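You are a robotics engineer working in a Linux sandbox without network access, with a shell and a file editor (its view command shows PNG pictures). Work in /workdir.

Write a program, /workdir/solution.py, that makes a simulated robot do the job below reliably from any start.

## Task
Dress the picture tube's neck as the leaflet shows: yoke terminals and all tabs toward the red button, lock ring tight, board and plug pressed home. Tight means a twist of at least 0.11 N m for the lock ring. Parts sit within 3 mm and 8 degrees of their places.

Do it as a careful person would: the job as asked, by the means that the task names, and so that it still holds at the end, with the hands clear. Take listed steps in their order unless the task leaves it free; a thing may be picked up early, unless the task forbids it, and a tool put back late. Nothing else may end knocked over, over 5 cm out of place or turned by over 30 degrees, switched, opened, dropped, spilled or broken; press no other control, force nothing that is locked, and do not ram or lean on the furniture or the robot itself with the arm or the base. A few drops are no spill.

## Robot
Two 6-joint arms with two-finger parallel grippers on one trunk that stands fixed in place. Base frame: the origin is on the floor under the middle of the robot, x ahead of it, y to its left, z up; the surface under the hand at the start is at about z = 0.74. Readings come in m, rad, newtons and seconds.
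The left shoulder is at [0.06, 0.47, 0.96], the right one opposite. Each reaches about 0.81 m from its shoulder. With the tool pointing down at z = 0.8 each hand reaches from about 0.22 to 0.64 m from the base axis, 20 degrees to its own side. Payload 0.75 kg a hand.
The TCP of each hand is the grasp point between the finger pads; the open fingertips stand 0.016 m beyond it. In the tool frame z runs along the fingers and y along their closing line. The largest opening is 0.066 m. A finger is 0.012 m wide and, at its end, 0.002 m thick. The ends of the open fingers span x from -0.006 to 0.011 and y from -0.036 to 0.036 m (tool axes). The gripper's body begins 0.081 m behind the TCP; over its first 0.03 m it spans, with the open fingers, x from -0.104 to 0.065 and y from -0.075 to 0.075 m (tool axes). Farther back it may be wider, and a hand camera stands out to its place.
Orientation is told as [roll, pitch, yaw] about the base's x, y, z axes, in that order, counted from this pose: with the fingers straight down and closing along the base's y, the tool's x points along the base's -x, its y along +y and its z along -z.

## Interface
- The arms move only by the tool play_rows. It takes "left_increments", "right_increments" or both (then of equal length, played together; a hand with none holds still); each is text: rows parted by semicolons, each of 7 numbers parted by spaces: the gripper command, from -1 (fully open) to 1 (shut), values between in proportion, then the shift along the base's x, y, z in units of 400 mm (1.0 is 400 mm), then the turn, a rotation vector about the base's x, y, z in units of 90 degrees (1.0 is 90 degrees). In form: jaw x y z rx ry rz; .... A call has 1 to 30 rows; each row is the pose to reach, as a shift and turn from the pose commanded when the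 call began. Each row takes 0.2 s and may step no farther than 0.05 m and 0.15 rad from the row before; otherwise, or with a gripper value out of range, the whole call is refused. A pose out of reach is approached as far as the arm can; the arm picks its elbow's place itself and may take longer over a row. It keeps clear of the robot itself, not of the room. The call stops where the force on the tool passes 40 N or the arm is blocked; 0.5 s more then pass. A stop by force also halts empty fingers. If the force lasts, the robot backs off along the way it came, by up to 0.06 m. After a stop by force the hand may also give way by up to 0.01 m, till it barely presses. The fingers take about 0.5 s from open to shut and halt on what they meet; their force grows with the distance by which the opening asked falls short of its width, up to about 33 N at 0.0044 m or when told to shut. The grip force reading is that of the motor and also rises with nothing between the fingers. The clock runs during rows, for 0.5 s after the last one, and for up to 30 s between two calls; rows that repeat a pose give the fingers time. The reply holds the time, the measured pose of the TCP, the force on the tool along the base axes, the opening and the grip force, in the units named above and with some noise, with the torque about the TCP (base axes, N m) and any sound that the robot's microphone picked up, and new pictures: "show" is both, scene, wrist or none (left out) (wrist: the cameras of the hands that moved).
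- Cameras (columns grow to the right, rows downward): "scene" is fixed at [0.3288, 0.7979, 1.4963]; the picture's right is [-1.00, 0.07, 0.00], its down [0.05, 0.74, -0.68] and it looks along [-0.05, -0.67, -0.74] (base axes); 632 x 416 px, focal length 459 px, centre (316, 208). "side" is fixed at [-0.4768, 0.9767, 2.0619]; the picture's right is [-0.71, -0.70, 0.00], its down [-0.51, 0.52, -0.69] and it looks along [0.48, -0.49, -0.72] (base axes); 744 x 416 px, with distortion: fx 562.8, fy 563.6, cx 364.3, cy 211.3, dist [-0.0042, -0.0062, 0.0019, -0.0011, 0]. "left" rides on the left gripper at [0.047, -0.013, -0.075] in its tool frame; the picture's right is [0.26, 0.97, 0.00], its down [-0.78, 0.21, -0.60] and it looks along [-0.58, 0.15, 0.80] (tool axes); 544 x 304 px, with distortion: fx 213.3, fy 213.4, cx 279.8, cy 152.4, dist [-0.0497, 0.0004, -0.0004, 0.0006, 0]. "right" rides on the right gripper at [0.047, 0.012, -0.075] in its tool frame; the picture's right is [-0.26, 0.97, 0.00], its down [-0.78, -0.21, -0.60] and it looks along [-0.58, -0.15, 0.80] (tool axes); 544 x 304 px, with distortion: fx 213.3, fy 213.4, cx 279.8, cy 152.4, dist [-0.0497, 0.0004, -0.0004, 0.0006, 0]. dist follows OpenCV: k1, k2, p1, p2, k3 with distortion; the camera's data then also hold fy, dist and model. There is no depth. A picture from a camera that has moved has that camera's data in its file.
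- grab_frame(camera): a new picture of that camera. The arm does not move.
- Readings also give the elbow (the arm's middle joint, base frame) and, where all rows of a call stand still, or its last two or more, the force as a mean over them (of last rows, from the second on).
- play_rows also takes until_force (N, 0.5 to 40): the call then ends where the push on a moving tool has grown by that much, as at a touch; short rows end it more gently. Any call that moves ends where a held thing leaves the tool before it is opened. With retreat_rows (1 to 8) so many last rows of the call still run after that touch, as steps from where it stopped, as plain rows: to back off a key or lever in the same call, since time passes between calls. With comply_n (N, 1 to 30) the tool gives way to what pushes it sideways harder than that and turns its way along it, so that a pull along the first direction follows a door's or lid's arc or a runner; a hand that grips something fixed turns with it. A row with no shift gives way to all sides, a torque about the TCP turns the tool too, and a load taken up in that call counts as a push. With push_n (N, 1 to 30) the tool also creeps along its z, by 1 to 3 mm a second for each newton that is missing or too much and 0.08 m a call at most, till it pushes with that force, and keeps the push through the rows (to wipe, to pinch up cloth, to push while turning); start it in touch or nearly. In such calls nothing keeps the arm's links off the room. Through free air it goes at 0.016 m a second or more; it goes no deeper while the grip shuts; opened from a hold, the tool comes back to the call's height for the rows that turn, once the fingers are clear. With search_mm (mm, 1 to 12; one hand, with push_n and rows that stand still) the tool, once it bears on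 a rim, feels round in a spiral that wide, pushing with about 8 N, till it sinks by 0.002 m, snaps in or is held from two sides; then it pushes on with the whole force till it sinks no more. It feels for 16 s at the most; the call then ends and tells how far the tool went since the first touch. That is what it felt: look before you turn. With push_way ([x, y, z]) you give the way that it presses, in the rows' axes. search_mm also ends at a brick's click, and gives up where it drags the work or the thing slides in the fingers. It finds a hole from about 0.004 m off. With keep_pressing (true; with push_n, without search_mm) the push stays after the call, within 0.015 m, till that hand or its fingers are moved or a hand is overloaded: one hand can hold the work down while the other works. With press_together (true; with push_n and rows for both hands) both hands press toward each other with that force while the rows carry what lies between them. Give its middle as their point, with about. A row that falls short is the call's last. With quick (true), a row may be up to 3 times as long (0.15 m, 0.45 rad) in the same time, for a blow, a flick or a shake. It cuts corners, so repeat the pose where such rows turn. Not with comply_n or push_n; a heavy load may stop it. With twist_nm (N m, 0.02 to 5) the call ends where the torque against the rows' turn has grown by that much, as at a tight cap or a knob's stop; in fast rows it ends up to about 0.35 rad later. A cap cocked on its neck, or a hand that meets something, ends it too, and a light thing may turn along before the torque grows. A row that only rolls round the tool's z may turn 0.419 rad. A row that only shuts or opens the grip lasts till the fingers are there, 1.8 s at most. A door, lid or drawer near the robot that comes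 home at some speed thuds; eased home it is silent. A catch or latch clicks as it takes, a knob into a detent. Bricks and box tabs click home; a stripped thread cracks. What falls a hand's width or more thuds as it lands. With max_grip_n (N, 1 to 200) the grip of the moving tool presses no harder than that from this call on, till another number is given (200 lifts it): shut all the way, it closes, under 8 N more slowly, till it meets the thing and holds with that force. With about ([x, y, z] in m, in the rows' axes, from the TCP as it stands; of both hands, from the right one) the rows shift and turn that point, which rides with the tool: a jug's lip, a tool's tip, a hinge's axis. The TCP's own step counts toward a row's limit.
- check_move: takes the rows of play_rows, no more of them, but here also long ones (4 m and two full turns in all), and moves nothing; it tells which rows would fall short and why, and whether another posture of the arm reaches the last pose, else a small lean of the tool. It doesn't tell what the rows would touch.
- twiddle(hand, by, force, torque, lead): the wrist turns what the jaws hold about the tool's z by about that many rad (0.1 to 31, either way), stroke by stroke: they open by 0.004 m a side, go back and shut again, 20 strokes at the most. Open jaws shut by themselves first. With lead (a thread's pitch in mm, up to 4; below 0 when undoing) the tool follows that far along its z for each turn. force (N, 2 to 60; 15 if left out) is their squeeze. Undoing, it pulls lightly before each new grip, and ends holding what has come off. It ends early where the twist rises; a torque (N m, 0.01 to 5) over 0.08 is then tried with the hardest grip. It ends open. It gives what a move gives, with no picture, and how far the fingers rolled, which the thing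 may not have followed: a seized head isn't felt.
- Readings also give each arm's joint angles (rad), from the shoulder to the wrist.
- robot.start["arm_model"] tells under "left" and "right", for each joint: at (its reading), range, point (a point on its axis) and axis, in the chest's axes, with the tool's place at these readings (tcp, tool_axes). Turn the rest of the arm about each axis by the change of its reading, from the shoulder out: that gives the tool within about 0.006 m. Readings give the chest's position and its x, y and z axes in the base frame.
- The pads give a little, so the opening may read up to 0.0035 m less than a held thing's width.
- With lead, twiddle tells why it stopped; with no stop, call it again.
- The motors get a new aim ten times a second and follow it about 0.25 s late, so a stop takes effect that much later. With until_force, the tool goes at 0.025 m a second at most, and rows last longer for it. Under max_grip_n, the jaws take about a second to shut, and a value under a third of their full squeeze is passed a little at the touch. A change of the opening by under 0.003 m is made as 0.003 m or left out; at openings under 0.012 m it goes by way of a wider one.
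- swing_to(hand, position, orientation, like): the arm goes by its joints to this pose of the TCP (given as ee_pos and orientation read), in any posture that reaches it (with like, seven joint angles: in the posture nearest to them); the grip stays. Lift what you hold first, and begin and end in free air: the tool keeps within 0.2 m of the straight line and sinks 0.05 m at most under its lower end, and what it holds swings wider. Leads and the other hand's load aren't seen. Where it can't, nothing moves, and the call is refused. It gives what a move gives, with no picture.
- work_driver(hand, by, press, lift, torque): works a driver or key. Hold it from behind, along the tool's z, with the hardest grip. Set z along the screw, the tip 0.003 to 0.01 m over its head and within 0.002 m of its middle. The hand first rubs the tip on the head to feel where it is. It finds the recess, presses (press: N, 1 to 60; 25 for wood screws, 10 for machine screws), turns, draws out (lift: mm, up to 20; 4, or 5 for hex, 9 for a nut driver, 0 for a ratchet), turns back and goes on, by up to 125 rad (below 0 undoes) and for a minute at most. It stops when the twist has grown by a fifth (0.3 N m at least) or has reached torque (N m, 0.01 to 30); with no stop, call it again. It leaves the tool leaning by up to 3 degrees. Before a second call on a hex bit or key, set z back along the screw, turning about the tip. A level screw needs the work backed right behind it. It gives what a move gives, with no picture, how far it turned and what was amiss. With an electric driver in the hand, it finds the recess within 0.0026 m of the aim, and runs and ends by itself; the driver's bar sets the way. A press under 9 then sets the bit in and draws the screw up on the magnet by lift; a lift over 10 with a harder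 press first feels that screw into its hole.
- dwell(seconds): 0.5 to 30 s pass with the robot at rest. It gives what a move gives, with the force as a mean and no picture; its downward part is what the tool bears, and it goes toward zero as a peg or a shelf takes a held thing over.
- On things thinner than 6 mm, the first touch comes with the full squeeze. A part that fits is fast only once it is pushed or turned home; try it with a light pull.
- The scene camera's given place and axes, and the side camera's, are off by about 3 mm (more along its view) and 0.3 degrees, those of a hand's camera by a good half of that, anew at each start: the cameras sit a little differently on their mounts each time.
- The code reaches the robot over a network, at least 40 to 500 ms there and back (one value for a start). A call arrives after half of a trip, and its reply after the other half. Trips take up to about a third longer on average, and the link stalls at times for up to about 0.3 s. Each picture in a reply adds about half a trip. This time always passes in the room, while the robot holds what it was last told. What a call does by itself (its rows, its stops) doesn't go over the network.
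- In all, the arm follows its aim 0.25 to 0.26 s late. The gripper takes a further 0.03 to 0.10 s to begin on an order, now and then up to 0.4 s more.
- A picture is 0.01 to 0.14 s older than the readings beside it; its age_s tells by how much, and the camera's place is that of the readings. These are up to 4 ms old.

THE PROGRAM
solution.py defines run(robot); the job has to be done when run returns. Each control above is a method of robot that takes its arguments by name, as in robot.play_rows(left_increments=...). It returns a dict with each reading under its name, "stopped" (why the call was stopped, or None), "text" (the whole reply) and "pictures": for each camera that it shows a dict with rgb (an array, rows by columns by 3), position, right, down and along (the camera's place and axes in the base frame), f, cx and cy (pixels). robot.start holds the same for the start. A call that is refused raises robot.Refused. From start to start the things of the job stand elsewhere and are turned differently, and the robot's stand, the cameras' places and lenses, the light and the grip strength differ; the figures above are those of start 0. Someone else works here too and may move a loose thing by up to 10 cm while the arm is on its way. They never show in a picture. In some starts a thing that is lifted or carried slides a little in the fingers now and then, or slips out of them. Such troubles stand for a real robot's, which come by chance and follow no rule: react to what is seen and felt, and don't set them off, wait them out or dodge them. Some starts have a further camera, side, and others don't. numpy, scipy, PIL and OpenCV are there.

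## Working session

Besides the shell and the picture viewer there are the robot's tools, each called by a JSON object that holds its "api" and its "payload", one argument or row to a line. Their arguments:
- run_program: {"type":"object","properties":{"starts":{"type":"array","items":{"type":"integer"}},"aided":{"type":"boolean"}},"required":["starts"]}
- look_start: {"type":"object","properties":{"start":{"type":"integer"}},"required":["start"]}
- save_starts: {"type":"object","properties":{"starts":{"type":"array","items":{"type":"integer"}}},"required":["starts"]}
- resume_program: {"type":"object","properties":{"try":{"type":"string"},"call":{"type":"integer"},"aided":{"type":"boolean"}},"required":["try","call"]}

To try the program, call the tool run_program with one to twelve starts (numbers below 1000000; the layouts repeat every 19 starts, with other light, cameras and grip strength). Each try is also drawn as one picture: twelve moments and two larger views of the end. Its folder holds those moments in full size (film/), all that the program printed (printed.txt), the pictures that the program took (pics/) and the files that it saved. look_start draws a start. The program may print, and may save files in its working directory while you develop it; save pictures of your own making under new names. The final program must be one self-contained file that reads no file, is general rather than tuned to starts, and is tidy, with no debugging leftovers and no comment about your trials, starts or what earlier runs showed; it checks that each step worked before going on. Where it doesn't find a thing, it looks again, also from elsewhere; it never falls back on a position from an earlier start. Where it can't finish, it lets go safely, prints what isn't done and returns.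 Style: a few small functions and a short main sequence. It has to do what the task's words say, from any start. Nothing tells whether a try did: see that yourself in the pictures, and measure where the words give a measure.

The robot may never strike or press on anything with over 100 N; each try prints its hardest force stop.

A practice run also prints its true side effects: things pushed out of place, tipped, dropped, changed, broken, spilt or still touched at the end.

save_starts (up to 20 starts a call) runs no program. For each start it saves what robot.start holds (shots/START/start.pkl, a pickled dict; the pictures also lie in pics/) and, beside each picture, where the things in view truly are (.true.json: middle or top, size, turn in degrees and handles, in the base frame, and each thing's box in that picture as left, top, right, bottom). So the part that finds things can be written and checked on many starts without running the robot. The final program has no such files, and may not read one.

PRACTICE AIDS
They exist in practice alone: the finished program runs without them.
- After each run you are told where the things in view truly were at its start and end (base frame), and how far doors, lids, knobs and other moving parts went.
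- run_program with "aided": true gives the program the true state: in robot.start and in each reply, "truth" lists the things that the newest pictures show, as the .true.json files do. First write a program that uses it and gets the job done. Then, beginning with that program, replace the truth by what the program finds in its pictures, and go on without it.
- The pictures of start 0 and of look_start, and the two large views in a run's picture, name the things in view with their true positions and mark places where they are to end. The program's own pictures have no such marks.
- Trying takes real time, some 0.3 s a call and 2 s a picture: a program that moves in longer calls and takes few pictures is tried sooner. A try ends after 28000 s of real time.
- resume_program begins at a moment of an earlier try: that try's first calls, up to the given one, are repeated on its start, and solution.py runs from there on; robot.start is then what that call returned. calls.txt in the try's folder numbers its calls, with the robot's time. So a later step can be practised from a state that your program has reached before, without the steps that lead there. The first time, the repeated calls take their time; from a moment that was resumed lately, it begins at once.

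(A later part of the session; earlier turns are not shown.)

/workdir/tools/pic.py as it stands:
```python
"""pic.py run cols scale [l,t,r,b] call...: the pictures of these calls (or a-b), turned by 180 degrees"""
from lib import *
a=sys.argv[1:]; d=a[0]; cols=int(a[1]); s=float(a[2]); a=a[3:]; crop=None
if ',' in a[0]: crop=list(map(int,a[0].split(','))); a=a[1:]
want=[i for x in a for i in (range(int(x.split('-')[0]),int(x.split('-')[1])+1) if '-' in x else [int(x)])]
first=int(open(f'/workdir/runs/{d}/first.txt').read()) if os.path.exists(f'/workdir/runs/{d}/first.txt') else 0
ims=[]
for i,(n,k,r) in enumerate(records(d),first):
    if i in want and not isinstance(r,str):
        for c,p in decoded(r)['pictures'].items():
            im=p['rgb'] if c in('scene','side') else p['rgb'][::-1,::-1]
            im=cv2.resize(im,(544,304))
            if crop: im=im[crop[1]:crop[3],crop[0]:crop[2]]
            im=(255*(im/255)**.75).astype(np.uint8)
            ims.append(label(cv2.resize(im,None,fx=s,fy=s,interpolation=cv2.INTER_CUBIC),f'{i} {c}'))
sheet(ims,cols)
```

```bash
cd /workdir; head -12 runs/063_start223/log.txt | cut -c1-200; cat tools/tr.py | head -30; ls runs/063_start223/ | head -20; cd tools; python3 tr.py 063_start223 78 125 yoke cushion 2>&1 | cut -c1-230
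```

```text
   found yoke 0.67 [432.67 376.72 748.  ] -59.999999999989896
   found holder 0.72 [ 507.06 -129.32  748.  ] -8.646156765528999e-16
   found cushion 0.68 [337.73 309.43 756.  ] 4.170113693709771e-15
   found spacer 0.59 [423.74 464.08 756.  ] -4.233063452404143e-16
   found spacer 0.58 [335.41 -12.51 756.  ] 6.1910870347538564e-15
   found board 0.56 [464.11   0.56 748.  ] -79.9999999999835
   found plug 0.56 [ 369.39 -220.04  754.  ] -40.04807294409127
   shifted yoke 19.35014039658344
   found lock ring 0.44 [ 560.58 -102.65  748.  ] -5.212102361537118e-16
   turned plug 0.51 160.0000000000503
   examined lock ring [ 560.02 -100.64  748.6 ] slant 0 [np.float64(0.85), np.float64(1.0), np.float64(0.75)]
   examined plug [ 378.89 -227.05  748.28] slant 72 [np.float64(0.87), np.float64(0.93), np.float64(0.89)]
"""tr.py run first last key...: truth of things at each picture"""
from lib import *
d,a,b=sys.argv[1],int(sys.argv[2]),int(sys.argv[3]); K=sys.argv[4:]
first=int(open(f'/workdir/runs/{d}/first.txt').read()) if os.path.exists(f'/workdir/runs/{d}/first.txt') else 0
for i,(n,k,r) in enumerate(records(d),first):
    if a<=i<=b:
        if isinstance(r,str): print(i,n,'REFUSED',r); continue
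        T=r.get('truth') or []; T=T['things'] if isinstance(T,dict) else T
        arm='left' if 'left' in str(k.get('hand',''))+str(k.get('camera',''))+' '.join(k) else 'right'
        rows=k.get(arm+'_increments','').count(';')+1
        print(i,n[:5],arm[0],rows if n=='play_rows' else '',r.get(arm+'_ee_pos'),r.get(arm+'_force'),r.get(arm+'_gripper_width'),[(t['name'][:4],t['centre'],t['yaw'],t['tilt']) for t in T if any(x in t['name'] for x in K)],r.get('stopped') or '',r.get('heard') or '')
calls.txt
cp_78.pkl
film
film.png
log.txt
pics
printed.txt
rec.pkl
solution.py
78 grab_ r  None None None [('rubb', [0.335, 0.31, 0.759], -90.0, 0), ('defl', [0.433, 0.378, 0.791], 81.0, 0)]  
79 play_ r 11 [0.3704, -0.2276, 0.8488] [-1.0, 0.5, -2.2] 0.066 [('rubb', [0.335, 0.31, 0.759], -90.0, 0), ('defl', [0.433, 0.378, 0.791], 81.0, 0)]  
80 play_ r 11 [0.3657, -0.2255, 0.894] [1.2, 0.4, -0.5] 0.066 [('rubb', [0.335, 0.31, 0.759], -90.0, 0), ('defl', [0.433, 0.378, 0.791], 81.0, 0)]  
81 swing r  [0.2972, -0.4943, 1.1078] [-0.2, 1.0, -4.7] 0.066 [('rubb', [0.335, 0.31, 0.759], -90.0, 0), ('defl', [0.433, 0.378, 0.791], 81.0, 0)]  
82 swing l  [0.3623, 0.3615, 0.9152] [-0.1, 0.6, 1.4] 0.066 [('rubb', [0.335, 0.31, 0.759], -90.0, 0), ('defl', [0.433, 0.378, 0.791], 81.0, 0)]  
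83 grab_ l  None None None [('rubb', [0.335, 0.31, 0.759], -90.0, 0), ('defl', [0.433, 0.378, 0.791], 81.0, 0)]  
84 play_ l 3 [0.3609, 0.361, 0.9139] [0.8, -0.5, 1.2] 0.066 [('rubb', [0.335, 0.31, 0.759], -90.0, 0), ('defl', [0.433, 0.378, 0.791], 81.0, 0)]  
85 swing l  [0.3109, 0.2849, 0.8052] [-1.6, 3.0, 2.9] 0.066 [('rubb', [0.335, 0.31, 0.759], -90.0, 0), ('defl', [0.432, 0.316, 0.791], 79.0, 0)]  
86 grab_ l  None None None [('rubb', [0.335, 0.31, 0.759], -90.0, 0), ('defl', [0.432, 0.316, 0.791], 79.0, 0)]  
87 play_ l 6 [0.3239, 0.2918, 0.7861] [0.5, -0.3, -0.7] 0.066 [('rubb', [0.335, 0.31, 0.759], -90.0, 0), ('defl', [0.432, 0.316, 0.791], 79.0, 0)]  
88 play_ l 4 [0.3255, 0.2919, 0.7869] [1.1, -1.0, -0.7] 0.066 [('rubb', [0.335, 0.31, 0.759], -90.0, 0), ('defl', [0.432, 0.316, 0.791], 79.0, 0)]  
89 grab_ l  None None None [('rubb', [0.335, 0.31, 0.759], -90.0, 0), ('defl', [0.432, 0.316, 0.791], 79.0, 0)]  
90 play_ l 5 [0.3343, 0.2981, 0.7701] [0.3, 0.3, -1.7] 0.066 [('rubb', [0.335, 0.31, 0.759], -90.0, 0), ('defl', [0.432, 0.316, 0.791], 79.0, 0)]  
91 play_ l 4 [0.3354, 0.2979, 0.771] [-1.6, 0.1, 0.2] 0.066 [('rubb', [0.335, 0.31, 0.759], -90.0, 0), ('defl', [0.432, 0.316, 0.791], 79.0, 0)]  
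92 play_ l 3 [0.3359, 0.2975, 0.7713] [0.5, -1.7, -0.5] 0.0475 [('rubb', [0.335, 0.309, 0.759], -90.0, 0), ('defl', [0.432, 0.316, 0.791], 79.0, 0)]  
93 play_ l 11 [0.3206, 0.2891, 0.8116] [0.2, 0.0, -0.3] 0.0475 [('rubb', [0.326, 0.304, 0.759], -90.0, 0), ('defl', [0.432, 0.316, 0.791], 79.0, 0)]  
94 grab_ l  None None None [('rubb', [0.326, 0.304, 0.759], -90.0, 0), ('defl', [0.432, 0.316, 0.791], 79.0, 0)]  
95 play_ l 3 [0.3203, 0.2897, 0.8119] [-1.7, 1.6, 0.0] 0.0 [('rubb', [0.326, 0.304, 0.759], -90.0, 0), ('defl', [0.432, 0.316, 0.791], 79.0, 0)]  
96 play_ l 11 [0.3034, 0.2823, 0.8502] [-1.5, 2.6, 0.2] 0.0 [('rubb', [0.326, 0.304, 0.759], -90.0, 0), ('defl', [0.432, 0.316, 0.791], 79.0, 0)]  
97 play_ l 11 [0.2862, 0.2728, 0.8891] [-0.5, 0.8, 0.2] 0.0 [('rubb', [0.326, 0.304, 0.759], -90.0, 0), ('defl', [0.432, 0.316, 0.791], 79.0, 0)]  
98 play_ l 3 [0.2871, 0.2727, 0.8895] [0.1, -0.4, 1.7] 0.066 [('rubb', [0.326, 0.304, 0.759], -90.0, 0), ('defl', [0.432, 0.316, 0.791], 79.0, 0)]  
99 swing l  [0.3282, 0.3214, 0.9048] [0.0, 0.0, -3.6] 0.066 [('rubb', [0.326, 0.304, 0.759], -90.0, 0), ('defl', [0.432, 0.316, 0.791], 79.0, 0)]  
100 grab_ l  None None None [('rubb', [0.326, 0.304, 0.759], -90.0, 0), ('defl', [0.432, 0.316, 0.791], 79.0, 0)]  
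101 swing l  [0.3354, 0.3043, 0.816] [2.0, -1.3, 3.0] 0.066 [('rubb', [0.326, 0.304, 0.759], -90.0, 0), ('defl', [0.432, 0.316, 0.791], 79.0, 0)]  
102 grab_ l  None None None [('rubb', [0.326, 0.304, 0.759], -90.0, 0), ('defl', [0.432, 0.316, 0.791], 79.0, 0)]  
103 swing l  [0.3247, 0.3128, 0.8181] [5.3, -2.6, -3.5] 0.066 [('rubb', [0.326, 0.304, 0.759], -90.0, 0), ('defl', [0.432, 0.316, 0.791], 79.0, 0)]  
104 grab_ l  None None None [('rubb', [0.326, 0.304, 0.759], -90.0, 0), ('defl', [0.432, 0.316, 0.791], 79.0, 0)]  
105 swing l  [0.3178, 0.2977, 0.8158] [-4.4, 3.9, 1.7] 0.066 [('rubb', [0.326, 0.304, 0.759], -90.0, 0), ('defl', [0.432, 0.316, 0.791], 79.0, 0)]  
106 grab_ l  None None None [('rubb', [0.326, 0.304, 0.759], -90.0, 0), ('defl', [0.432, 0.316, 0.791], 79.0, 0)]  
107 play_ l 3 [0.3193, 0.2973, 0.8162] [-1.8, 1.6, 1.3] 0.066 [('rubb', [0.326, 0.304, 0.759], -90.0, 0), ('defl', [0.432, 0.316, 0.791], 79.0, 0)]  
108 swing l  [0.3737, 0.3133, 0.8518] [-7.3, 1.1, 1.5] 0.066 [('rubb', [0.326, 0.304, 0.759], -90.0, 0), ('defl', [0.432, 0.316, 0.791], 79.0, 0)]  
109 swing l  [0.3558, 0.3191, 0.8032] [1.1, 0.1, 2.8] 0.066 [('rubb', [0.326, 0.304, 0.759], -90.0, 0), ('defl', [0.432, 0.316, 0.791], 79.0, 0)]  
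110 grab_ l  None None None [('rubb', [0.326, 0.304, 0.759], -90.0, 0), ('defl', [0.432, 0.316, 0.791], 79.0, 0)]  
111 play_ l 6 [0.3396, 0.313, 0.7816] [1.2, 0.3, -0.7] 0.066 [('rubb', [0.326, 0.304, 0.759], -90.0, 0), ('defl', [0.432, 0.316, 0.791], 79.0, 0)]  
112 play_ l 4 [0.3384, 0.3131, 0.7823] [-0.5, 0.5, -0.5] 0.066 [('rubb', [0.326, 0.304, 0.759], -90.0, 0), ('defl', [0.432, 0.316, 0.791], 79.0, 0)]  
113 grab_ l  None None None [('rubb', [0.326, 0.304, 0.759], -90.0, 0), ('defl', [0.432, 0.316, 0.791], 79.0, 0)]  
114 play_ l 6 [0.3373, 0.3112, 0.7767] [-0.2, 5.0, 17.1] 0.066 [('rubb', [0.326, 0.304, 0.759], -90.0, 0), ('defl', [0.432, 0.316, 0.791], 79.0, 0)]  
115 play_ l 5 [0.3376, 0.3108, 0.7763] [2.5, 5.7, 19.9] 0.066 [('rubb', [0.326, 0.304, 0.759], -90.0, 0), ('defl', [0.432, 0.316, 0.791], 79.0, 0)]  
116 play_ l 5 [0.3379, 0.3104, 0.7757] [7.0, 4.8, 22.6] 0.066 [('rubb', [0.326, 0.303, 0.759], -90.0, 0), ('defl', [0.432, 0.316, 0.791], 79.0, 0)]  
117 play_ l 2 [0.3377, 0.3104, 0.7759] [0.8, -0.6, 0.4] 0.066 [('rubb', [0.326, 0.303, 0.759], -90.0, 0), ('defl', [0.432, 0.316, 0.791], 79.0, 0)]  
118 play_ l 11 [0.3551, 0.3182, 0.8134] [3.2, -1.3, -2.3] 0.066 [('rubb', [0.326, 0.303, 0.759], -90.0, 0), ('defl', [0.432, 0.316, 0.791], 79.0, 0)]  
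119 play_ l 11 [0.3729, 0.3249, 0.8528] [-3.4, 0.2, -0.3] 0.066 [('rubb', [0.326, 0.303, 0.759], -90.0, 0), ('defl', [0.432, 0.316, 0.791], 79.0, 0)]  
120 swing l  [0.3842, 0.3218, 0.9037] [1.6, -1.4, -3.7] 0.066 [('rubb', [0.326, 0.303, 0.759], -90.0, 0), ('defl', [0.432, 0.316, 0.791], 79.0, 0)]  
121 swing l  [0.3357, 0.3033, 0.8128] [5.8, -1.0, -3.8] 0.066 [('rubb', [0.326, 0.303, 0.759], -90.0, 0), ('defl', [0.432, 0.316, 0.791], 79.0, 0)]  
122 grab_ l  None None None [('rubb', [0.326, 0.303, 0.759], -90.0, 0), ('defl', [0.432, 0.316, 0.791], 79.0, 0)]  
123 swing l  [0.3231, 0.3123, 0.8153] [4.4, -3.8, -3.0] 0.066 [('rubb', [0.326, 0.303, 0.759], -90.0, 0), ('defl', [0.432, 0.316, 0.791], 79.0, 0)]  
124 grab_ l  None None None [('rubb', [0.326, 0.303, 0.759], -90.0, 0), ('defl', [0.432, 0.316, 0.791], 79.0, 0)]  
125 swing l  [0.3176, 0.2987, 0.8141] [-4.4, 3.5, 1.4] 0.066 [('rubb', [0.326, 0.303, 0.759], -90.0, 0), ('defl', [0.432, 0.316, 0.791], 79.0, 0)]  
```

```bash
cd /workdir; cat src/15_shapes.py | sed -n 60,188p; cd tools; python3 pic.py 063_start223 3 1.0 89 94 100 110 113 122
```

```text
        ends = zip(((xs, ys), far or (xs, ys)), heights)
        self.corners = np.array([[[(x, y, z) for y in end[1]] for x in end[0]] for end, z in ends]) * MM
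        self.planes = np.unique(ConvexHull(self.corners.reshape(-1, 3)).equations.round(9), axis=0)
        points = self.corners
        for axis in range(3):
            count = min(2 + int(length(np.diff(self.corners, axis=axis)).max() / MM / spacing), 12)
            points = np.linspace(points.take(0, axis), points.take(1, axis), count, axis=axis)
        points = points.reshape(-1, 3)
        self.points = points[self.distance(points) > -0.1 * MM]

    def hit(self, origin, rays):
        """How far along each ray the solid begins."""
        rate = self.planes[:, :3] @ rays.T + 1e-12
        crossing = -(self.planes @ np.append(origin, 1))[:, None] / rate
        near, far = np.where(rate < 0, crossing, 0).max(0), np.where(rate > 0, crossing, np.inf).min(0)
        return np.where((0 < near) & (near < far), near, np.inf)

    def distance(self, points):
        return (self.planes[:, :3] @ points.T + self.planes[:, 3:]).max(0)

    def edges(self, eye, spacing):
        """Points on the edges, each with the edge's direction."""
        for axis in range(3):
            for a, b in zip(*(self.corners.take(end, axis).reshape(4, 3) for end in (0, 1))):
                points = np.linspace(a, b, 2 + int(length(b - a) / spacing))[1:-1]
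                yield points, np.tile(unit(b - a), (len(points), 1))


class Shape:
    """Solids that belong together. The origin is under the middle; tabs and terminals point along x."""

    def __init__(self, *solids, period=2 * np.pi, level=None):
        self.solids, self.period = solids, period
        self.points = np.concatenate([solid.points for solid in solids])
        self.height = self.points[:, 2].max()
        self.level = self.height if level is None else level * MM
        self.size = length(self.points).max()
        self.radius = length(self.points[:, :2]).max()
        self.colours = sorted({solid.colour for solid in solids} - {"any", "shade"})

    def distance(self, pose, points):
        local = apply(inverse(pose), points)
        return np.min([solid.distance(local) for solid in self.solids], axis=0)


def cast(rays, placed):
    """Depth and colour of what rays from the origin meet first among (shape, pose) pairs."""
    depth, colour = np.full(len(rays), np.inf), np.full(len(rays), "any", "U8")
    for shape, pose in placed:
        origin, local = spot(inverse(pose)), rays @ pose[:3, :3]
        for solid in shape.solids:
            hit = solid.hit(origin, local)
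            nearer = hit < depth
            depth[nearer], colour[nearer] = hit[nearer], solid.colour
    return depth, colour


def bottom(shape, pose):
    """The height of a shape's lowest point."""
    return (pose[..., 2, :3] @ shape.points.T).min(-1) + pose[..., 2, 3]


def plus_minus(*halves):
    return [(-half, half) for half in halves]


def magnet(colour):
    return Shape(Pipe(colour, 23, 15.3, (0, 4), 1.6), Block(colour, (21, 33), (-5, 5), (0.5, 3.1), 1.2))


@functools.cache
def finger_pair(opening, margin):
    inner = opening / 2 - margin
    return Shape(*(Block("any", (-2 - margin, 8 + margin), (side * inner, side * (inner + 2 + 2 * margin)),
                         (16 + margin, -56), far=((-33 - margin, 34 + margin), (side * (inner + 5), side * (inner + 29))),
                         spacing=7) for side in (-1, 1)))


def knuckles(opening):
    """The roots of the fingers, which show in the corners of the hand camera's picture."""
    return Shape(*(Block("any", (-35, 36), (side * (opening / 2 / MM + 3), side * (opening / 2 / MM + 45)), (-81, -56), spacing=99)
                   for side in (-1, 1)))


def fingers(opening, margin=0):
    """The fingers in the tool frame."""
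    return finger_pair(round(opening / MM), margin)


ROUND = 0.0
SHAPES = {
    "cushion": Shape(Pipe("black", 28, 19.3, (0, 6), 3), period=ROUND),
    "yoke": Shape(Pipe("cream", 15.1, 13, (38, 86), 4), Pipe("cream", 13.5, 11.6, (38, 86), 0),
                  Pipe("shade", 12, 0, (38, 72)), Pipe("cream", 23.1, 0, (33.5, 37.8), 1),
                  Block("cream", (22.2, 32.9), (-10.7, 10.7), (11.3, 29.8), 0.5), Pipe("copper", 29.1, 0, (0, 10), 1),
                  Pipe("copper", 25.5, 0, (0, 21)), Pipe("any", 21.5, 0, (21, 34)), level=45),
    "red ring": magnet("red"), "blue ring": magnet("blue"), "yellow ring": magnet("yellow"),
    "spacer": Shape(Pipe("grey", 21.2, 15.5, (0, 3), 1.4), period=ROUND),
    "lock ring": Shape(Pipe("white", 21, 15.2, (10.5, 12), 1.4), Pipe("any", 21, 15.2, (0, 10.5)), period=ROUND),
    "board": Shape(Block("green", *plus_minus(23, 23), (13, 14.8), 0.5),
                   Block("dark", *plus_minus(6, 10), (14.8, 24.7), 1.5),
                   Block("pale", *plus_minus(8, 10), (0.1, 13)), Block("any", *plus_minus(5, 7), (0, 1)), period=np.pi, level=15),
    "plug": Shape(Block("orange", *plus_minus(6, 10), (0, 16), 1.2),
                  *(Block("brass", (-1.2, 1.2), (y - 1.2, y + 1.2), (-7.5, 0), 1.2) for y in (-5, 5)),
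                  period=np.pi, level=8),
    "holder": Shape(Block("wood", *plus_minus(11, 15), (0, 10), 1), period=np.pi),
    "tube": Shape(Block("wood", *plus_minus(76, 92), (2, 8), 4), Block("felt", *plus_minus(71, 87), (0, 9)),
                  Block("slate", *plus_minus(52, 68), (8, 28), far=plus_minus(65, 82)),
                  Block("slate", *plus_minus(65, 82), (28, 68), far=plus_minus(28, 28)),
                  Block("red", (40, 53), (-7, 7), (50, 59)),
                  Pipe("glass", 30, 0, (68.5, 69.7), 0), Pipe("glass", 15, 0, (69.7, 80)),
                  Pipe("glass", 11.5, 0, (69.7, 174), 5), Block("dark", *plus_minus(4.9, 7.1), (174, 185), 2), level=10),
}
# In the shadow of the hand the lock ring's top is no lighter than its sides.
HELD_SHAPES = {**SHAPES, "lock ring": Shape(Pipe("pale", 21.3, 15.3, (0, 12), 1.4), period=ROUND)}
SOLDER_PADS = np.array([(x, y, 14.8) for x, y in
                        ((-18, 14.5), (20, 8), (-13, 9.5), (-17, -8.5), (-14.5, 17.5), (21, -10.5))]) * MM
REST = Shape(Block("any", *plus_minus(29, 6.5), (-8, 0)))
PLATFORM = Shape(Block("any", (-300, 192), (-800, 800), (700, 833), spacing=999))
ARM_BASE = Shape(Pipe("any", 105, 0, (-130, 50)))
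# Placed like the tube: the leaflet, the shelves on the left, and the neighbour's things on the right.
SURROUNDINGS = Shape(Block("any", (128, 335), (-215, 215), (0, 270), far=((320, 335), (-215, 215)), spacing=999),
                     Block("any", (60, 600), (600, 1000), (0, 900), spacing=999),
                     Block("any", (-200, 400), (-1000, -590), (0, 110), spacing=999),
                     Block("any", (190, 400), (-900, -420), (0, 270), spacing=999))
JOB_BOARD = Shape(Block("any", (-200, 330), (-360, 360), (-20, 0), spacing=999))
HAND = Shape(Block("any", (-26, 26), (-79, 79), (-96, -74)), Block("any", (37, 58), (-22, 22), (-88, -66)),
             Block("any", (-42, 24), (-36, 36), (-135, -82)), Block("any", (-116, -42), (-36, 36), (-138, -94)),
             Pipe("any", 44, 0, (-230, -135)))
```

View /workdir/v/a.png

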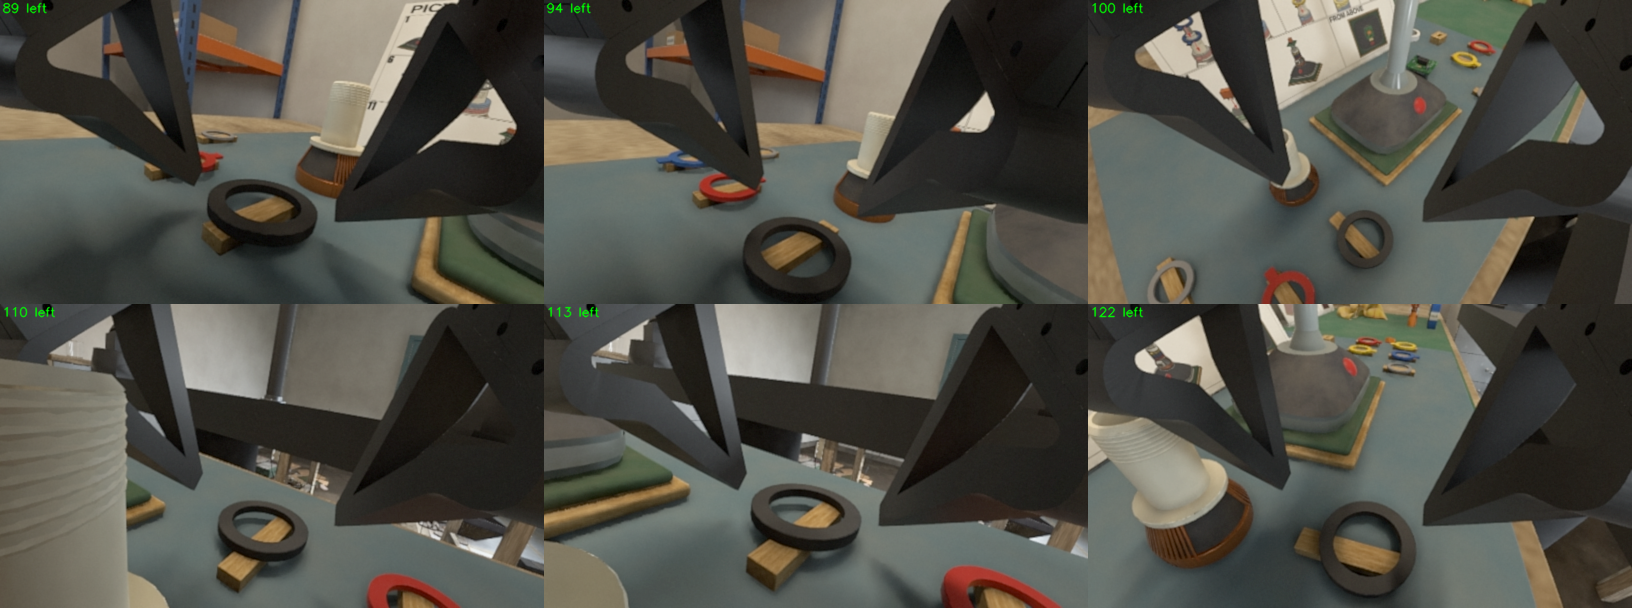

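```bash
cd /workdir; grep -n "checkpoint" runs/063_start227/log.txt | tail -2; head -14 runs/063_start227/log.txt | cut -c1-200 | grep plug; awk '/checkpoint .* plug/{f=1} f' runs/063_start227/log.txt | cut -c1-200 | sed 's/np.float64//g'
```

```text
174:== checkpoint 632 board cpu 139
194:== checkpoint 686 plug cpu 165
   found plug 0.51 [ 264.29 -293.27  754.  ] 120.00406263393766
   examined plug [ 262.87 -292.88  759.04] slant 112 [np.float64(0.86), np.float64(0.67), np.float64(0.75)]
== checkpoint 686 plug cpu 165
   examined plug [ 262.95 -296.19  753.99] slant 90 [(0.8), (0.84), (0.92)]
   direct inf ferry inf 48 205.34556496
   tipping 2.2222171821859042 207.056760707
plug right cost 2.22 lean 90 False [0.69 0.31 2.3  0.07 0.65 1.65] cpu 207 1371.6
   mark [ 0.1   0.04 -0.13  0.44  0.04  0.91] False 0.85
   mark [-0.11  0.01 -0.06  0.55  0.21  3.14] False 0.89
   width 0.019 0.02 33.2 [ 0.82  1.48 -0.36 -0.39  0.07 -0.06]
   grip [0. 0. 0. 0. 0.] 5 0.0 [ 0. -0. -0. -0. -0. -0.] 0.019
Setback: the plug is not seen in the fingers.
   grip [0. 0. 0. 0. 0.] 5 0.0 [ 0. -0. -0. -0. -0. -0.] 0.019
REFUSED swing_to it found no way there; nothing moved
   examined plug [233.54  11.72 754.36] slant 84 [(0.93), (0.93), (0.95)]
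Setback: the plug is not seen in the fingers.
   examined plug [233.69  12.36 755.38] slant 92 [(0.84), (0.77), (0.91)]
   direct inf ferry inf 48 265.701001998
   tipping 4.294698116556693 272.587602986
plug right cost 4.29 lean 98 True [1.17 0.88 1.15 0.14 1.26 2.56] cpu 273 1531.7
   mark [ 0.12  0.09  0.04  0.46 -0.4  -2.38] True 0.81
   mark [ 1.27 -0.05  0.33  0.66 -1.79 -6.4 ] True 0.82
   width 0.0198 0.02 33.1 [ 1.64  0.12 -2.46 -0.18  0.48 -0.11]
   grip [0.65 0.   0.64 0.19 0.58] 5 0.65 [-1.35 -0.08 -0.07 -0.13 -0.1   0.52] 0.0192
Setback: the right arm finds no free way.
REFUSED swing_to it found no way there; nothing moved
   grip [0.33 0.33 0.3  0.46 0.24] 5 0.46 [-0.59 -0.29  4.68 -0.08 -0.21 -0.28] 0.0188
   miss [ 0.38  0.39 -1.49  0.01  0.02  0.1 ] shift [-0. -0. -0.]
   miss [-0.45  0.54 -0.97 -0.17  0.13  0.18] shift [-0. -0. -0.]
   touch (3, 0, 25, 1, 3)
   work 4 [-0.7, 5.2, 6.2] [ 0.2  -1.07 -1.06] False (3, -1, 24, 0, 4)
   work 8 [1.6, 6.1, 8.8] [ 0.46 -0.5  -1.29] False (3, 0, 24, 0, 4)
   work 12 [0.5, 2.7, 10.6] [ 0.09  0.29 -1.04] False (3, 0, 24, 0, 4)
   work 16 [1.1, 5.3, 12.1] [ 0.36  0.32 -0.83] False (3, 0, 24, 0, 4)
   work 20 [0.7, 4.0, 14.2] [ 0.4  -0.01 -1.4 ] False (3, 0, 24, 0, 4)
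   work 24 [0.8, 5.2, 16.2] [-0.24  0.39 -1.01] False (3, 0, 24, 0, 5)
   work 28 [-0.8, 3.7, 16.8] [-1.36  0.62 -2.76] False (2, 0, 24, 1, 9)
   entered [ 0.44 -0.01 -1.77 -0.77 -1.22 -0.02] share 0.5 tipped 0.6 [1.2, 6.7, -1.9]
   grip [0.41 0.   0.32 0.5  0.38] 5 0.5 [-2.59  0.09  3.76 -0.05 -0.22  0.13] 0.0188
   miss [-0.06  0.43  0.21  0.12  0.15 -0.02] shift [-0. -0. -0.]
   touch (2, 0, 24, 1, 8)
   work 4 [0.2, 6.2, 5.9] [-0.04 -0.43  0.05] False (1, -1, 24, 0, 9)
   work 8 [0.8, 6.1, 7.7] [-0.13 -0.62 -0.66] False (1, -1, 24, 0, 9)
   work 12 [0.4, 4.2, 9.4] [-0.3  -0.53 -0.59] False (1, -1, 24, 1, 9)
   work 16 [1.0, 5.6, 11.3] [-0.16 -0.38 -0.68] False (1, -1, 24, 0, 9)
   work 20 [1.0, 4.4, 15.4] [-0.51 -0.5  -1.13] False (1, -1, 24, 1, 11)
   work 24 [-0.6, 3.4, 16.2] [-1.75 -0.28 -2.02] False (0, -1, 24, 1, 16)
   work 28 [-4.3, 1.7, 15.9] [-5.26 -0.18 -7.27] False (-4, 0, 22, 0, 36)
   entered [-7.49 -2.25 -6.46 -0.96 -1.35 -0.32] share 0.78 tipped 0.5 [0.4, 2.8, -0.8]
   grip [0.52 0.   0.52 0.   0.36] 5 0.52 [-2.92  0.64  0.25  0.01  0.02  0.34] 0.0188
   miss [-0.65 -0.36 -0.2  -0.36 -0.12  0.15] shift [-0. -0. -0.]
   touch (6, -1, 25, 0, 37)
   work 4 [3.2, 7.4, 3.8] [ 0.2   0.87 -3.63] False (6, 0, 22, 0, 37)
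   work 8 [2.6, 8.3, 8.0] [ 0.13  0.53 -4.09] False (6, 0, 22, 0, 37)
   work 12 [2.4, 6.1, 10.5] [ 0.08  1.1  -3.62] False (6, 0, 22, 0, 38)
   work 16 [0.5, 5.4, 11.6] [ 0.07  1.2  -3.47] False (6, 0, 22, 0, 38)
   work 20 [2.1, 8.3, 13.1] [ 0.67  1.3  -4.01] False (6, 0, 21, 0, 38)
   work 24 [1.5, 6.7, 15.3] [ 0.94  1.08 -3.9 ] False (6, 0, 21, 0, 38)
   work 28 [0.4, 5.5, 18.1] [ 0.94  1.02 -4.95] False (6, 0, 21, 0, 38)
   entered [ 1.96  0.43 -6.99 -1.31 -0.69 -0.58] share 1.0 tipped 0.2 [-3.2, -7.6, 0.1]
   press 8 [-0.7, -1.5, 9.8] [-0.43  0.38 -1.06] False
   press 12 [-1.9, -2.4, 12.1] [ 0.42 -0.26 -0.5 ] False
   press 16 [-0.6, 1.6, 13.4] [ 0.25 -0.05 -0.29] False
   press 20 [-0.6, -5.6, 16.8] [ 0.17 -0.08 -0.78] False
   press 24 [-0.9, -4.0, 19.1] [ 0.17 -0.08 -0.78] False
   press 28 [-0.7, -1.9, 19.1] [ 0.14 -0.22 -0.65] False
   seated [ 0. -0.  0.] tilt 0.2 spin 0.0 []
   seated [ 0. -0.  0.] tilt 0.2 spin 0.0 []
   seated [ 0. -0.  0.] tilt 0.2 spin -0.2 []
   seated [ 0. -0.  0.] tilt 0.2 spin -0.0 []
   seated [ 0. -0.  0.] tilt 0.2 spin -0.0 []
   seated [ 0. -0.  0.] tilt 0.2 spin 0.0 []
Setback: the plug is not seen to sit right.
   lost plug 0.11392897889109709
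Stopped: the plug is nowhere to be seen. Not done: plug.
end cpu 407 clock 2192 calls 1065 wall 2163
```

```bash
cd /workdir/tools; python3 tr.py 063_start227 686 830 plug 2>&1 | grep -v "^[0-9]* swing" | cut -c1-200 | awk '{k=$0; sub(/^[0-9]+ /,"",k); print}' | grep -E "grab|0\.01" | head -70
```

```text
686 grab_ r  None None None [('spar', [0.269, -0.289, 0.754], -158.0, 90)]  
689 grab_ r  None None None [('spar', [0.269, -0.289, 0.754], -158.0, 90)]  
691 grab_ r  None None None [('spar', [0.269, -0.289, 0.754], -158.0, 90)]  
694 grab_ r  None None None [('spar', [0.269, -0.289, 0.754], -158.0, 90)]  
697 grab_ r  None None None [('spar', [0.269, -0.289, 0.754], -158.0, 90)]  
703 grab_ r  None None None [('spar', [0.269, -0.289, 0.754], -158.0, 90)]  
712 play_ r 3 [0.2702, -0.2834, 0.7698] [0.1, 0.5, 0.1] 0.019 [('spar', [0.275, -0.294, 0.759], -149.0, 90)]  
713 play_ r 11 [0.2732, -0.2795, 0.8135] [2.0, 2.7, -0.6] 0.019 [('spar', [0.279, -0.291, 0.803], -149.0, 89)]  
714 grab_ r  None None None [('spar', [0.279, -0.291, 0.803], -149.0, 89)]  
715 play_ r 11 [0.2759, -0.2765, 0.8584] [-1.4, 0.7, -0.3] 0.019 [('spar', [0.282, -0.288, 0.847], -149.0, 89)]  
721 play_ r 5 [0.3671, -0.0146, 0.9644] [-0.9, 0.3, 0.1] 0.019 [('spar', [0.372, 0.001, 0.959], 90.0, 6)]  
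722 play_ r 4 [0.367, -0.0146, 0.9643] [0.1, 1.2, 0.5] 0.019 [('spar', [0.371, 0.001, 0.959], 90.0, 5)]  
723 play_ r 4 [0.367, -0.0144, 0.9641] [-0.4, 0.8, 1.1] 0.019 [('spar', [0.371, 0.002, 0.959], 90.0, 5)]  
724 play_ r 4 [0.3671, -0.0143, 0.9641] [1.1, -1.5, 2.4] 0.019 [('spar', [0.371, 0.002, 0.959], 90.0, 4)]  
725 play_ r 4 [0.3671, -0.0145, 0.9641] [0.7, 4.1, 1.2] 0.019 [('spar', [0.371, 0.001, 0.959], 90.0, 4)]  
726 play_ r 4 [0.3671, -0.0145, 0.9641] [-0.3, -4.4, 2.9] 0.019 [('spar', [0.371, 0.001, 0.959], 90.0, 4)]  
727 play_ r 2 [0.3671, -0.0145, 0.9642] [0.2, -2.9, -0.7] 0.019 [('spar', [0.371, 0.001, 0.959], 90.0, 4)]  
728 grab_ r  None None None [('spar', [0.371, 0.001, 0.959], 90.0, 4)]  
731 play_ r 29 [0.3545, 0.124, 1.0955] [-0.3, -0.5, -0.8] 0.019 [('spar', [0.354, 0.139, 1.091], 123.0, 33)]  
732 play_ r 28 [0.2951, 0.1855, 1.049] [1.6, 5.0, -1.0] 0.0188 [('spar', [0.295, 0.199, 1.043], -108.0, 91)]  
736 grab_ r  None None None [('spar', [0.238, 0.01, 0.829], -4.0, 90)]  
737 play_ r 10 [0.2326, 0.0016, 0.7772] [-1.7, -2.4, -1.2] 0.0188 [('spar', [0.235, 0.01, 0.764], -3.0, 89)]  
738 play_ r 6 [0.2333, 0.0019, 0.7732] [-0.8, -2.0, -0.4] 0.0188 [('spar', [0.236, 0.011, 0.76], -3.0, 89)]  
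739 play_ r 3 [0.2332, 0.0017, 0.7733] [-0.2, -2.0, -0.4] 0.0289 [('spar', [0.236, 0.011, 0.754], -3.0, 90)]  
740 play_ r 11 [0.2327, 0.0012, 0.8176] [0.1, 0.0, -1.8] 0.0289 [('spar', [0.236, 0.011, 0.754], -3.0, 90)]  
743 grab_ r  None None None [('spar', [0.236, 0.011, 0.754], -3.0, 90)]  
746 grab_ r  None None None [('spar', [0.236, 0.011, 0.754], -3.0, 90)]  
749 grab_ r  None None None [('spar', [0.236, 0.011, 0.754], -3.0, 90)]  
751 grab_ r  None None None [('spar', [0.236, 0.011, 0.754], -3.0, 90)]  
753 grab_ r  None None None [('spar', [0.236, 0.011, 0.754], -3.0, 90)]  
756 grab_ r  None None None [('spar', [0.236, 0.011, 0.754], -3.0, 90)]  
757 play_ r 3 [0.2415, 0.022, 0.8299] [-1.5, -4.5, 0.0] 0.0338 [('spar', [0.236, 0.011, 0.754], -3.0, 90)]  
760 grab_ r  None None None [('spar', [0.236, 0.011, 0.754], -3.0, 90)]  
761 play_ r 6 [0.239, 0.0115, 0.7939] [-0.3, 0.3, -1.1] 0.0338 [('spar', [0.236, 0.011, 0.754], -3.0, 90)]  
762 play_ r 4 [0.2399, 0.0107, 0.7944] [-0.3, 0.2, -0.1] 0.0338 [('spar', [0.236, 0.011, 0.754], -3.0, 90)]  
763 play_ r 4 [0.2394, 0.0099, 0.7923] [0.6, -1.0, -1.9] 0.0338 [('spar', [0.236, 0.011, 0.754], -3.0, 90)]  
764 grab_ r  None None None [('spar', [0.236, 0.011, 0.754], -3.0, 90)]  
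765 play_ r 6 [0.2381, 0.0077, 0.774] [2.8, 4.1, 1.4] 0.0336 [('spar', [0.236, 0.011, 0.754], -3.0, 90)]  
766 play_ r 4 [0.2379, 0.0077, 0.774] [-1.8, -6.1, 0.6] 0.0338 [('spar', [0.236, 0.011, 0.754], -3.0, 90)]  
767 play_ r 4 [0.2377, 0.0085, 0.7741] [4.4, 6.5, 2.1] 0.0336 [('spar', [0.236, 0.011, 0.754], -3.0, 90)]  
768 play_ r 4 [0.2374, 0.0092, 0.7744] [-4.0, -9.7, 1.7] 0.0338 [('spar', [0.236, 0.011, 0.754], -3.0, 90)]  
769 play_ r 4 [0.2377, 0.0104, 0.7739] [3.6, 4.9, 1.8] 0.0336 [('spar', [0.236, 0.011, 0.754], -3.0, 90)]  
770 play_ r 4 [0.2367, 0.0087, 0.7743] [-2.5, -6.8, 0.6] 0.0338 [('spar', [0.236, 0.011, 0.754], -3.0, 90)]  
771 play_ r 4 [0.2372, 0.0092, 0.7739] [-0.4, -0.5, 3.7] 0.0338 [('spar', [0.236, 0.011, 0.754], -3.0, 90)]  
772 play_ r 4 [0.2371, 0.0091, 0.7739] [-4.7, -10.7, 1.6] 0.034 [('spar', [0.236, 0.011, 0.754], -3.0, 90)]  
773 play_ r 3 [0.2371, 0.0102, 0.7744] [-3.6, -6.9, 2.7] 0.0198 [('spar', [0.235, 0.011, 0.755], 10.0, 88)]  
774 play_ r 11 [0.2418, 0.0151, 0.8144] [4.0, 7.9, -0.6] 0.0192 [('spar', [0.239, 0.016, 0.794], 10.0, 88)]  
775 grab_ r  None None None [('spar', [0.239, 0.016, 0.794], 10.0, 88)]  
776 play_ r 11 [0.2475, 0.0178, 0.8565] [-3.8, -8.1, -1.3] 0.019 [('spar', [0.245, 0.019, 0.836], 10.0, 88)]  
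777 play_ r 11 [0.2552, 0.0218, 0.8986] [5.2, 9.1, 0.0] 0.019 [('spar', [0.252, 0.024, 0.878], 10.0, 88)]  
778 play_ r 11 [0.2625, 0.0259, 0.9356] [5.3, 11.6, -0.7] 0.019 [('spar', [0.258, 0.028, 0.915], 9.0, 87)]  
781 play_ r 28 [0.1461, 0.1252, 1.0146] [1.9, 9.9, 2.5] 0.019 [('spar', [0.138, 0.134, 0.994], 52.0, 121)]  
782 play_ r 28 [0.1566, 0.2033, 1.0116] [2.8, 7.7, 2.3] 0.019 [('spar', [0.143, 0.217, 0.994], 63.0, 115)]  
783 play_ r 27 [0.2113, 0.231, 1.003] [-0.5, -1.0, -0.6] 0.019 [('spar', [0.197, 0.25, 0.989], 101.0, 87)]  
786 play_ r 5 [0.3669, -0.0179, 0.9635] [-1.0, -5.3, 0.4] 0.0188 [('spar', [0.376, -0.002, 0.962], 89.0, 3)]  
787 play_ r 4 [0.367, -0.0146, 0.9643] [1.0, 4.2, -1.5] 0.0188 [('spar', [0.376, 0.001, 0.963], 90.0, 3)]  
788 grab_ r  None None None [('spar', [0.376, 0.001, 0.963], 90.0, 3)]  
789 play_ r 4 [0.367, -0.0161, 0.9621] [0.2, 1.3, -0.9] 0.0188 [('spar', [0.376, 0.0, 0.961], 90.0, 3)]  
790 play_ r 4 [0.366, -0.0155, 0.9619] [0.0, 0.5, -0.9] 0.0188 [('spar', [0.375, 0.0, 0.961], 90.0, 3)]  
791 play_ r 4 [0.3671, -0.0162, 0.9621] [-1.0, -1.2, -2.1] 0.0188 [('spar', [0.377, 0.0, 0.961], 90.0, 3)]  
792 play_ r 4 [0.3662, -0.0146, 0.9621] [1.0, 6.7, -3.7] 0.0188 [('spar', [0.376, 0.001, 0.961], 90.0, 3)]  
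793 grab_ r  None None None [('spar', [0.376, 0.001, 0.961], 90.0, 3)]  
794 play_ r 8 [0.3682, -0.0156, 0.9616] [-1.3, -5.9, 2.1] 0.0188 [('spar', [0.378, 0.0, 0.96], 90.0, 3)]  
795 play_ r 16 [0.3685, -0.0163, 0.9597] [-0.7, 5.2, 6.2] 0.0188 [('spar', [0.378, -0.001, 0.959], 89.0, 4)]  
796 play_ r 16 [0.3686, -0.0157, 0.9597] [1.6, 6.1, 8.8] 0.0188 [('spar', [0.378, 0.0, 0.959], 89.0, 4)]  
797 play_ r 16 [0.3685, -0.0155, 0.9595] [0.5, 2.7, 10.6] 0.0188 [('spar', [0.378, 0.0, 0.959], 89.0, 4)]  
798 play_ r 16 [0.3687, -0.0153, 0.9596] [1.1, 5.3, 12.1] 0.0188 [('spar', [0.378, 0.0, 0.959], 89.0, 4)]  
799 play_ r 16 [0.3686, -0.0152, 0.9596] [0.7, 4.0, 14.2] 0.0188 [('spar', [0.378, 0.0, 0.959], 89.0, 4)]  
800 play_ r 16 [0.3684, -0.0152, 0.9594] [0.8, 5.2, 16.2] 0.0188 [('spar', [0.378, 0.0, 0.959], 89.0, 5)]  
801 play_ r 16 [0.3673, -0.0153, 0.9584] [-0.8, 3.7, 16.8] 0.0188 [('spar', [0.377, 0.0, 0.959], 90.0, 9)]  
```

```bash
cd /workdir/tools; python3 tr.py 063_start227 697 713 plug | cut -c1-170; python3 pic.py 063_start227 3 1.0 697 703 714 728 775 788
```

```text
697 grab_ r  None None None [('spar', [0.269, -0.289, 0.754], -158.0, 90)]  
698 play_ r 6 [0.2697, -0.2848, 0.7895] [-2.6, -1.8, -0.4] 0.0338 [('spar', [0.269, -0.289, 0.754], -158.0, 90)]  
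699 play_ r 4 [0.2702, -0.2838, 0.7882] [0.3, -0.5, 0.8] 0.0338 [('spar', [0.269, -0.289, 0.754], -158.0, 90)]  
700 play_ r 4 [0.2706, -0.2834, 0.7882] [-0.7, -0.3, -0.7] 0.0338 [('spar', [0.269, -0.289, 0.754], -158.0, 90)]  
701 play_ r 4 [0.2697, -0.284, 0.7892] [-3.0, -1.5, 0.7] 0.0338 [('spar', [0.269, -0.289, 0.754], -158.0, 90)]  
702 play_ r 4 [0.2707, -0.284, 0.7891] [-1.3, -0.2, 0.6] 0.0338 [('spar', [0.269, -0.289, 0.754], -158.0, 90)]  
703 grab_ r  None None None [('spar', [0.269, -0.289, 0.754], -158.0, 90)]  
704 play_ r 5 [0.2682, -0.2858, 0.7687] [-2.3, -0.6, 0.2] 0.0338 [('spar', [0.269, -0.289, 0.754], -158.0, 90)]  
705 play_ r 4 [0.2726, -0.2833, 0.7695] [2.3, 2.4, -2.0] 0.0338 [('spar', [0.269, -0.289, 0.754], -158.0, 90)]  
706 play_ r 4 [0.2706, -0.2842, 0.7698] [2.5, 2.8, -2.3] 0.0338 [('spar', [0.269, -0.289, 0.754], -158.0, 90)]  
707 play_ r 4 [0.269, -0.2851, 0.7704] [0.1, 0.2, -0.4] 0.0338 [('spar', [0.269, -0.289, 0.754], -158.0, 90)]  
708 play_ r 4 [0.2686, -0.2855, 0.7696] [0.4, -0.4, -0.4] 0.0338 [('spar', [0.269, -0.289, 0.754], -158.0, 90)]  
709 play_ r 4 [0.2704, -0.285, 0.7701] [0.1, -1.3, 0.1] 0.0338 [('spar', [0.269, -0.289, 0.754], -158.0, 90)]  
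710 play_ r 4 [0.2682, -0.2859, 0.7694] [0.7, 0.3, -1.6] 0.0338 [('spar', [0.269, -0.289, 0.754], -158.0, 90)]  
711 play_ r 4 [0.2705, -0.2849, 0.7696] [1.7, 1.1, -1.2] 0.0338 [('spar', [0.269, -0.289, 0.754], -158.0, 90)]  
712 play_ r 3 [0.2702, -0.2834, 0.7698] [0.1, 0.5, 0.1] 0.019 [('spar', [0.275, -0.294, 0.759], -149.0, 90)]  
713 play_ r 11 [0.2732, -0.2795, 0.8135] [2.0, 2.7, -0.6] 0.019 [('spar', [0.279, -0.291, 0.803], -149.0, 89)]  
```

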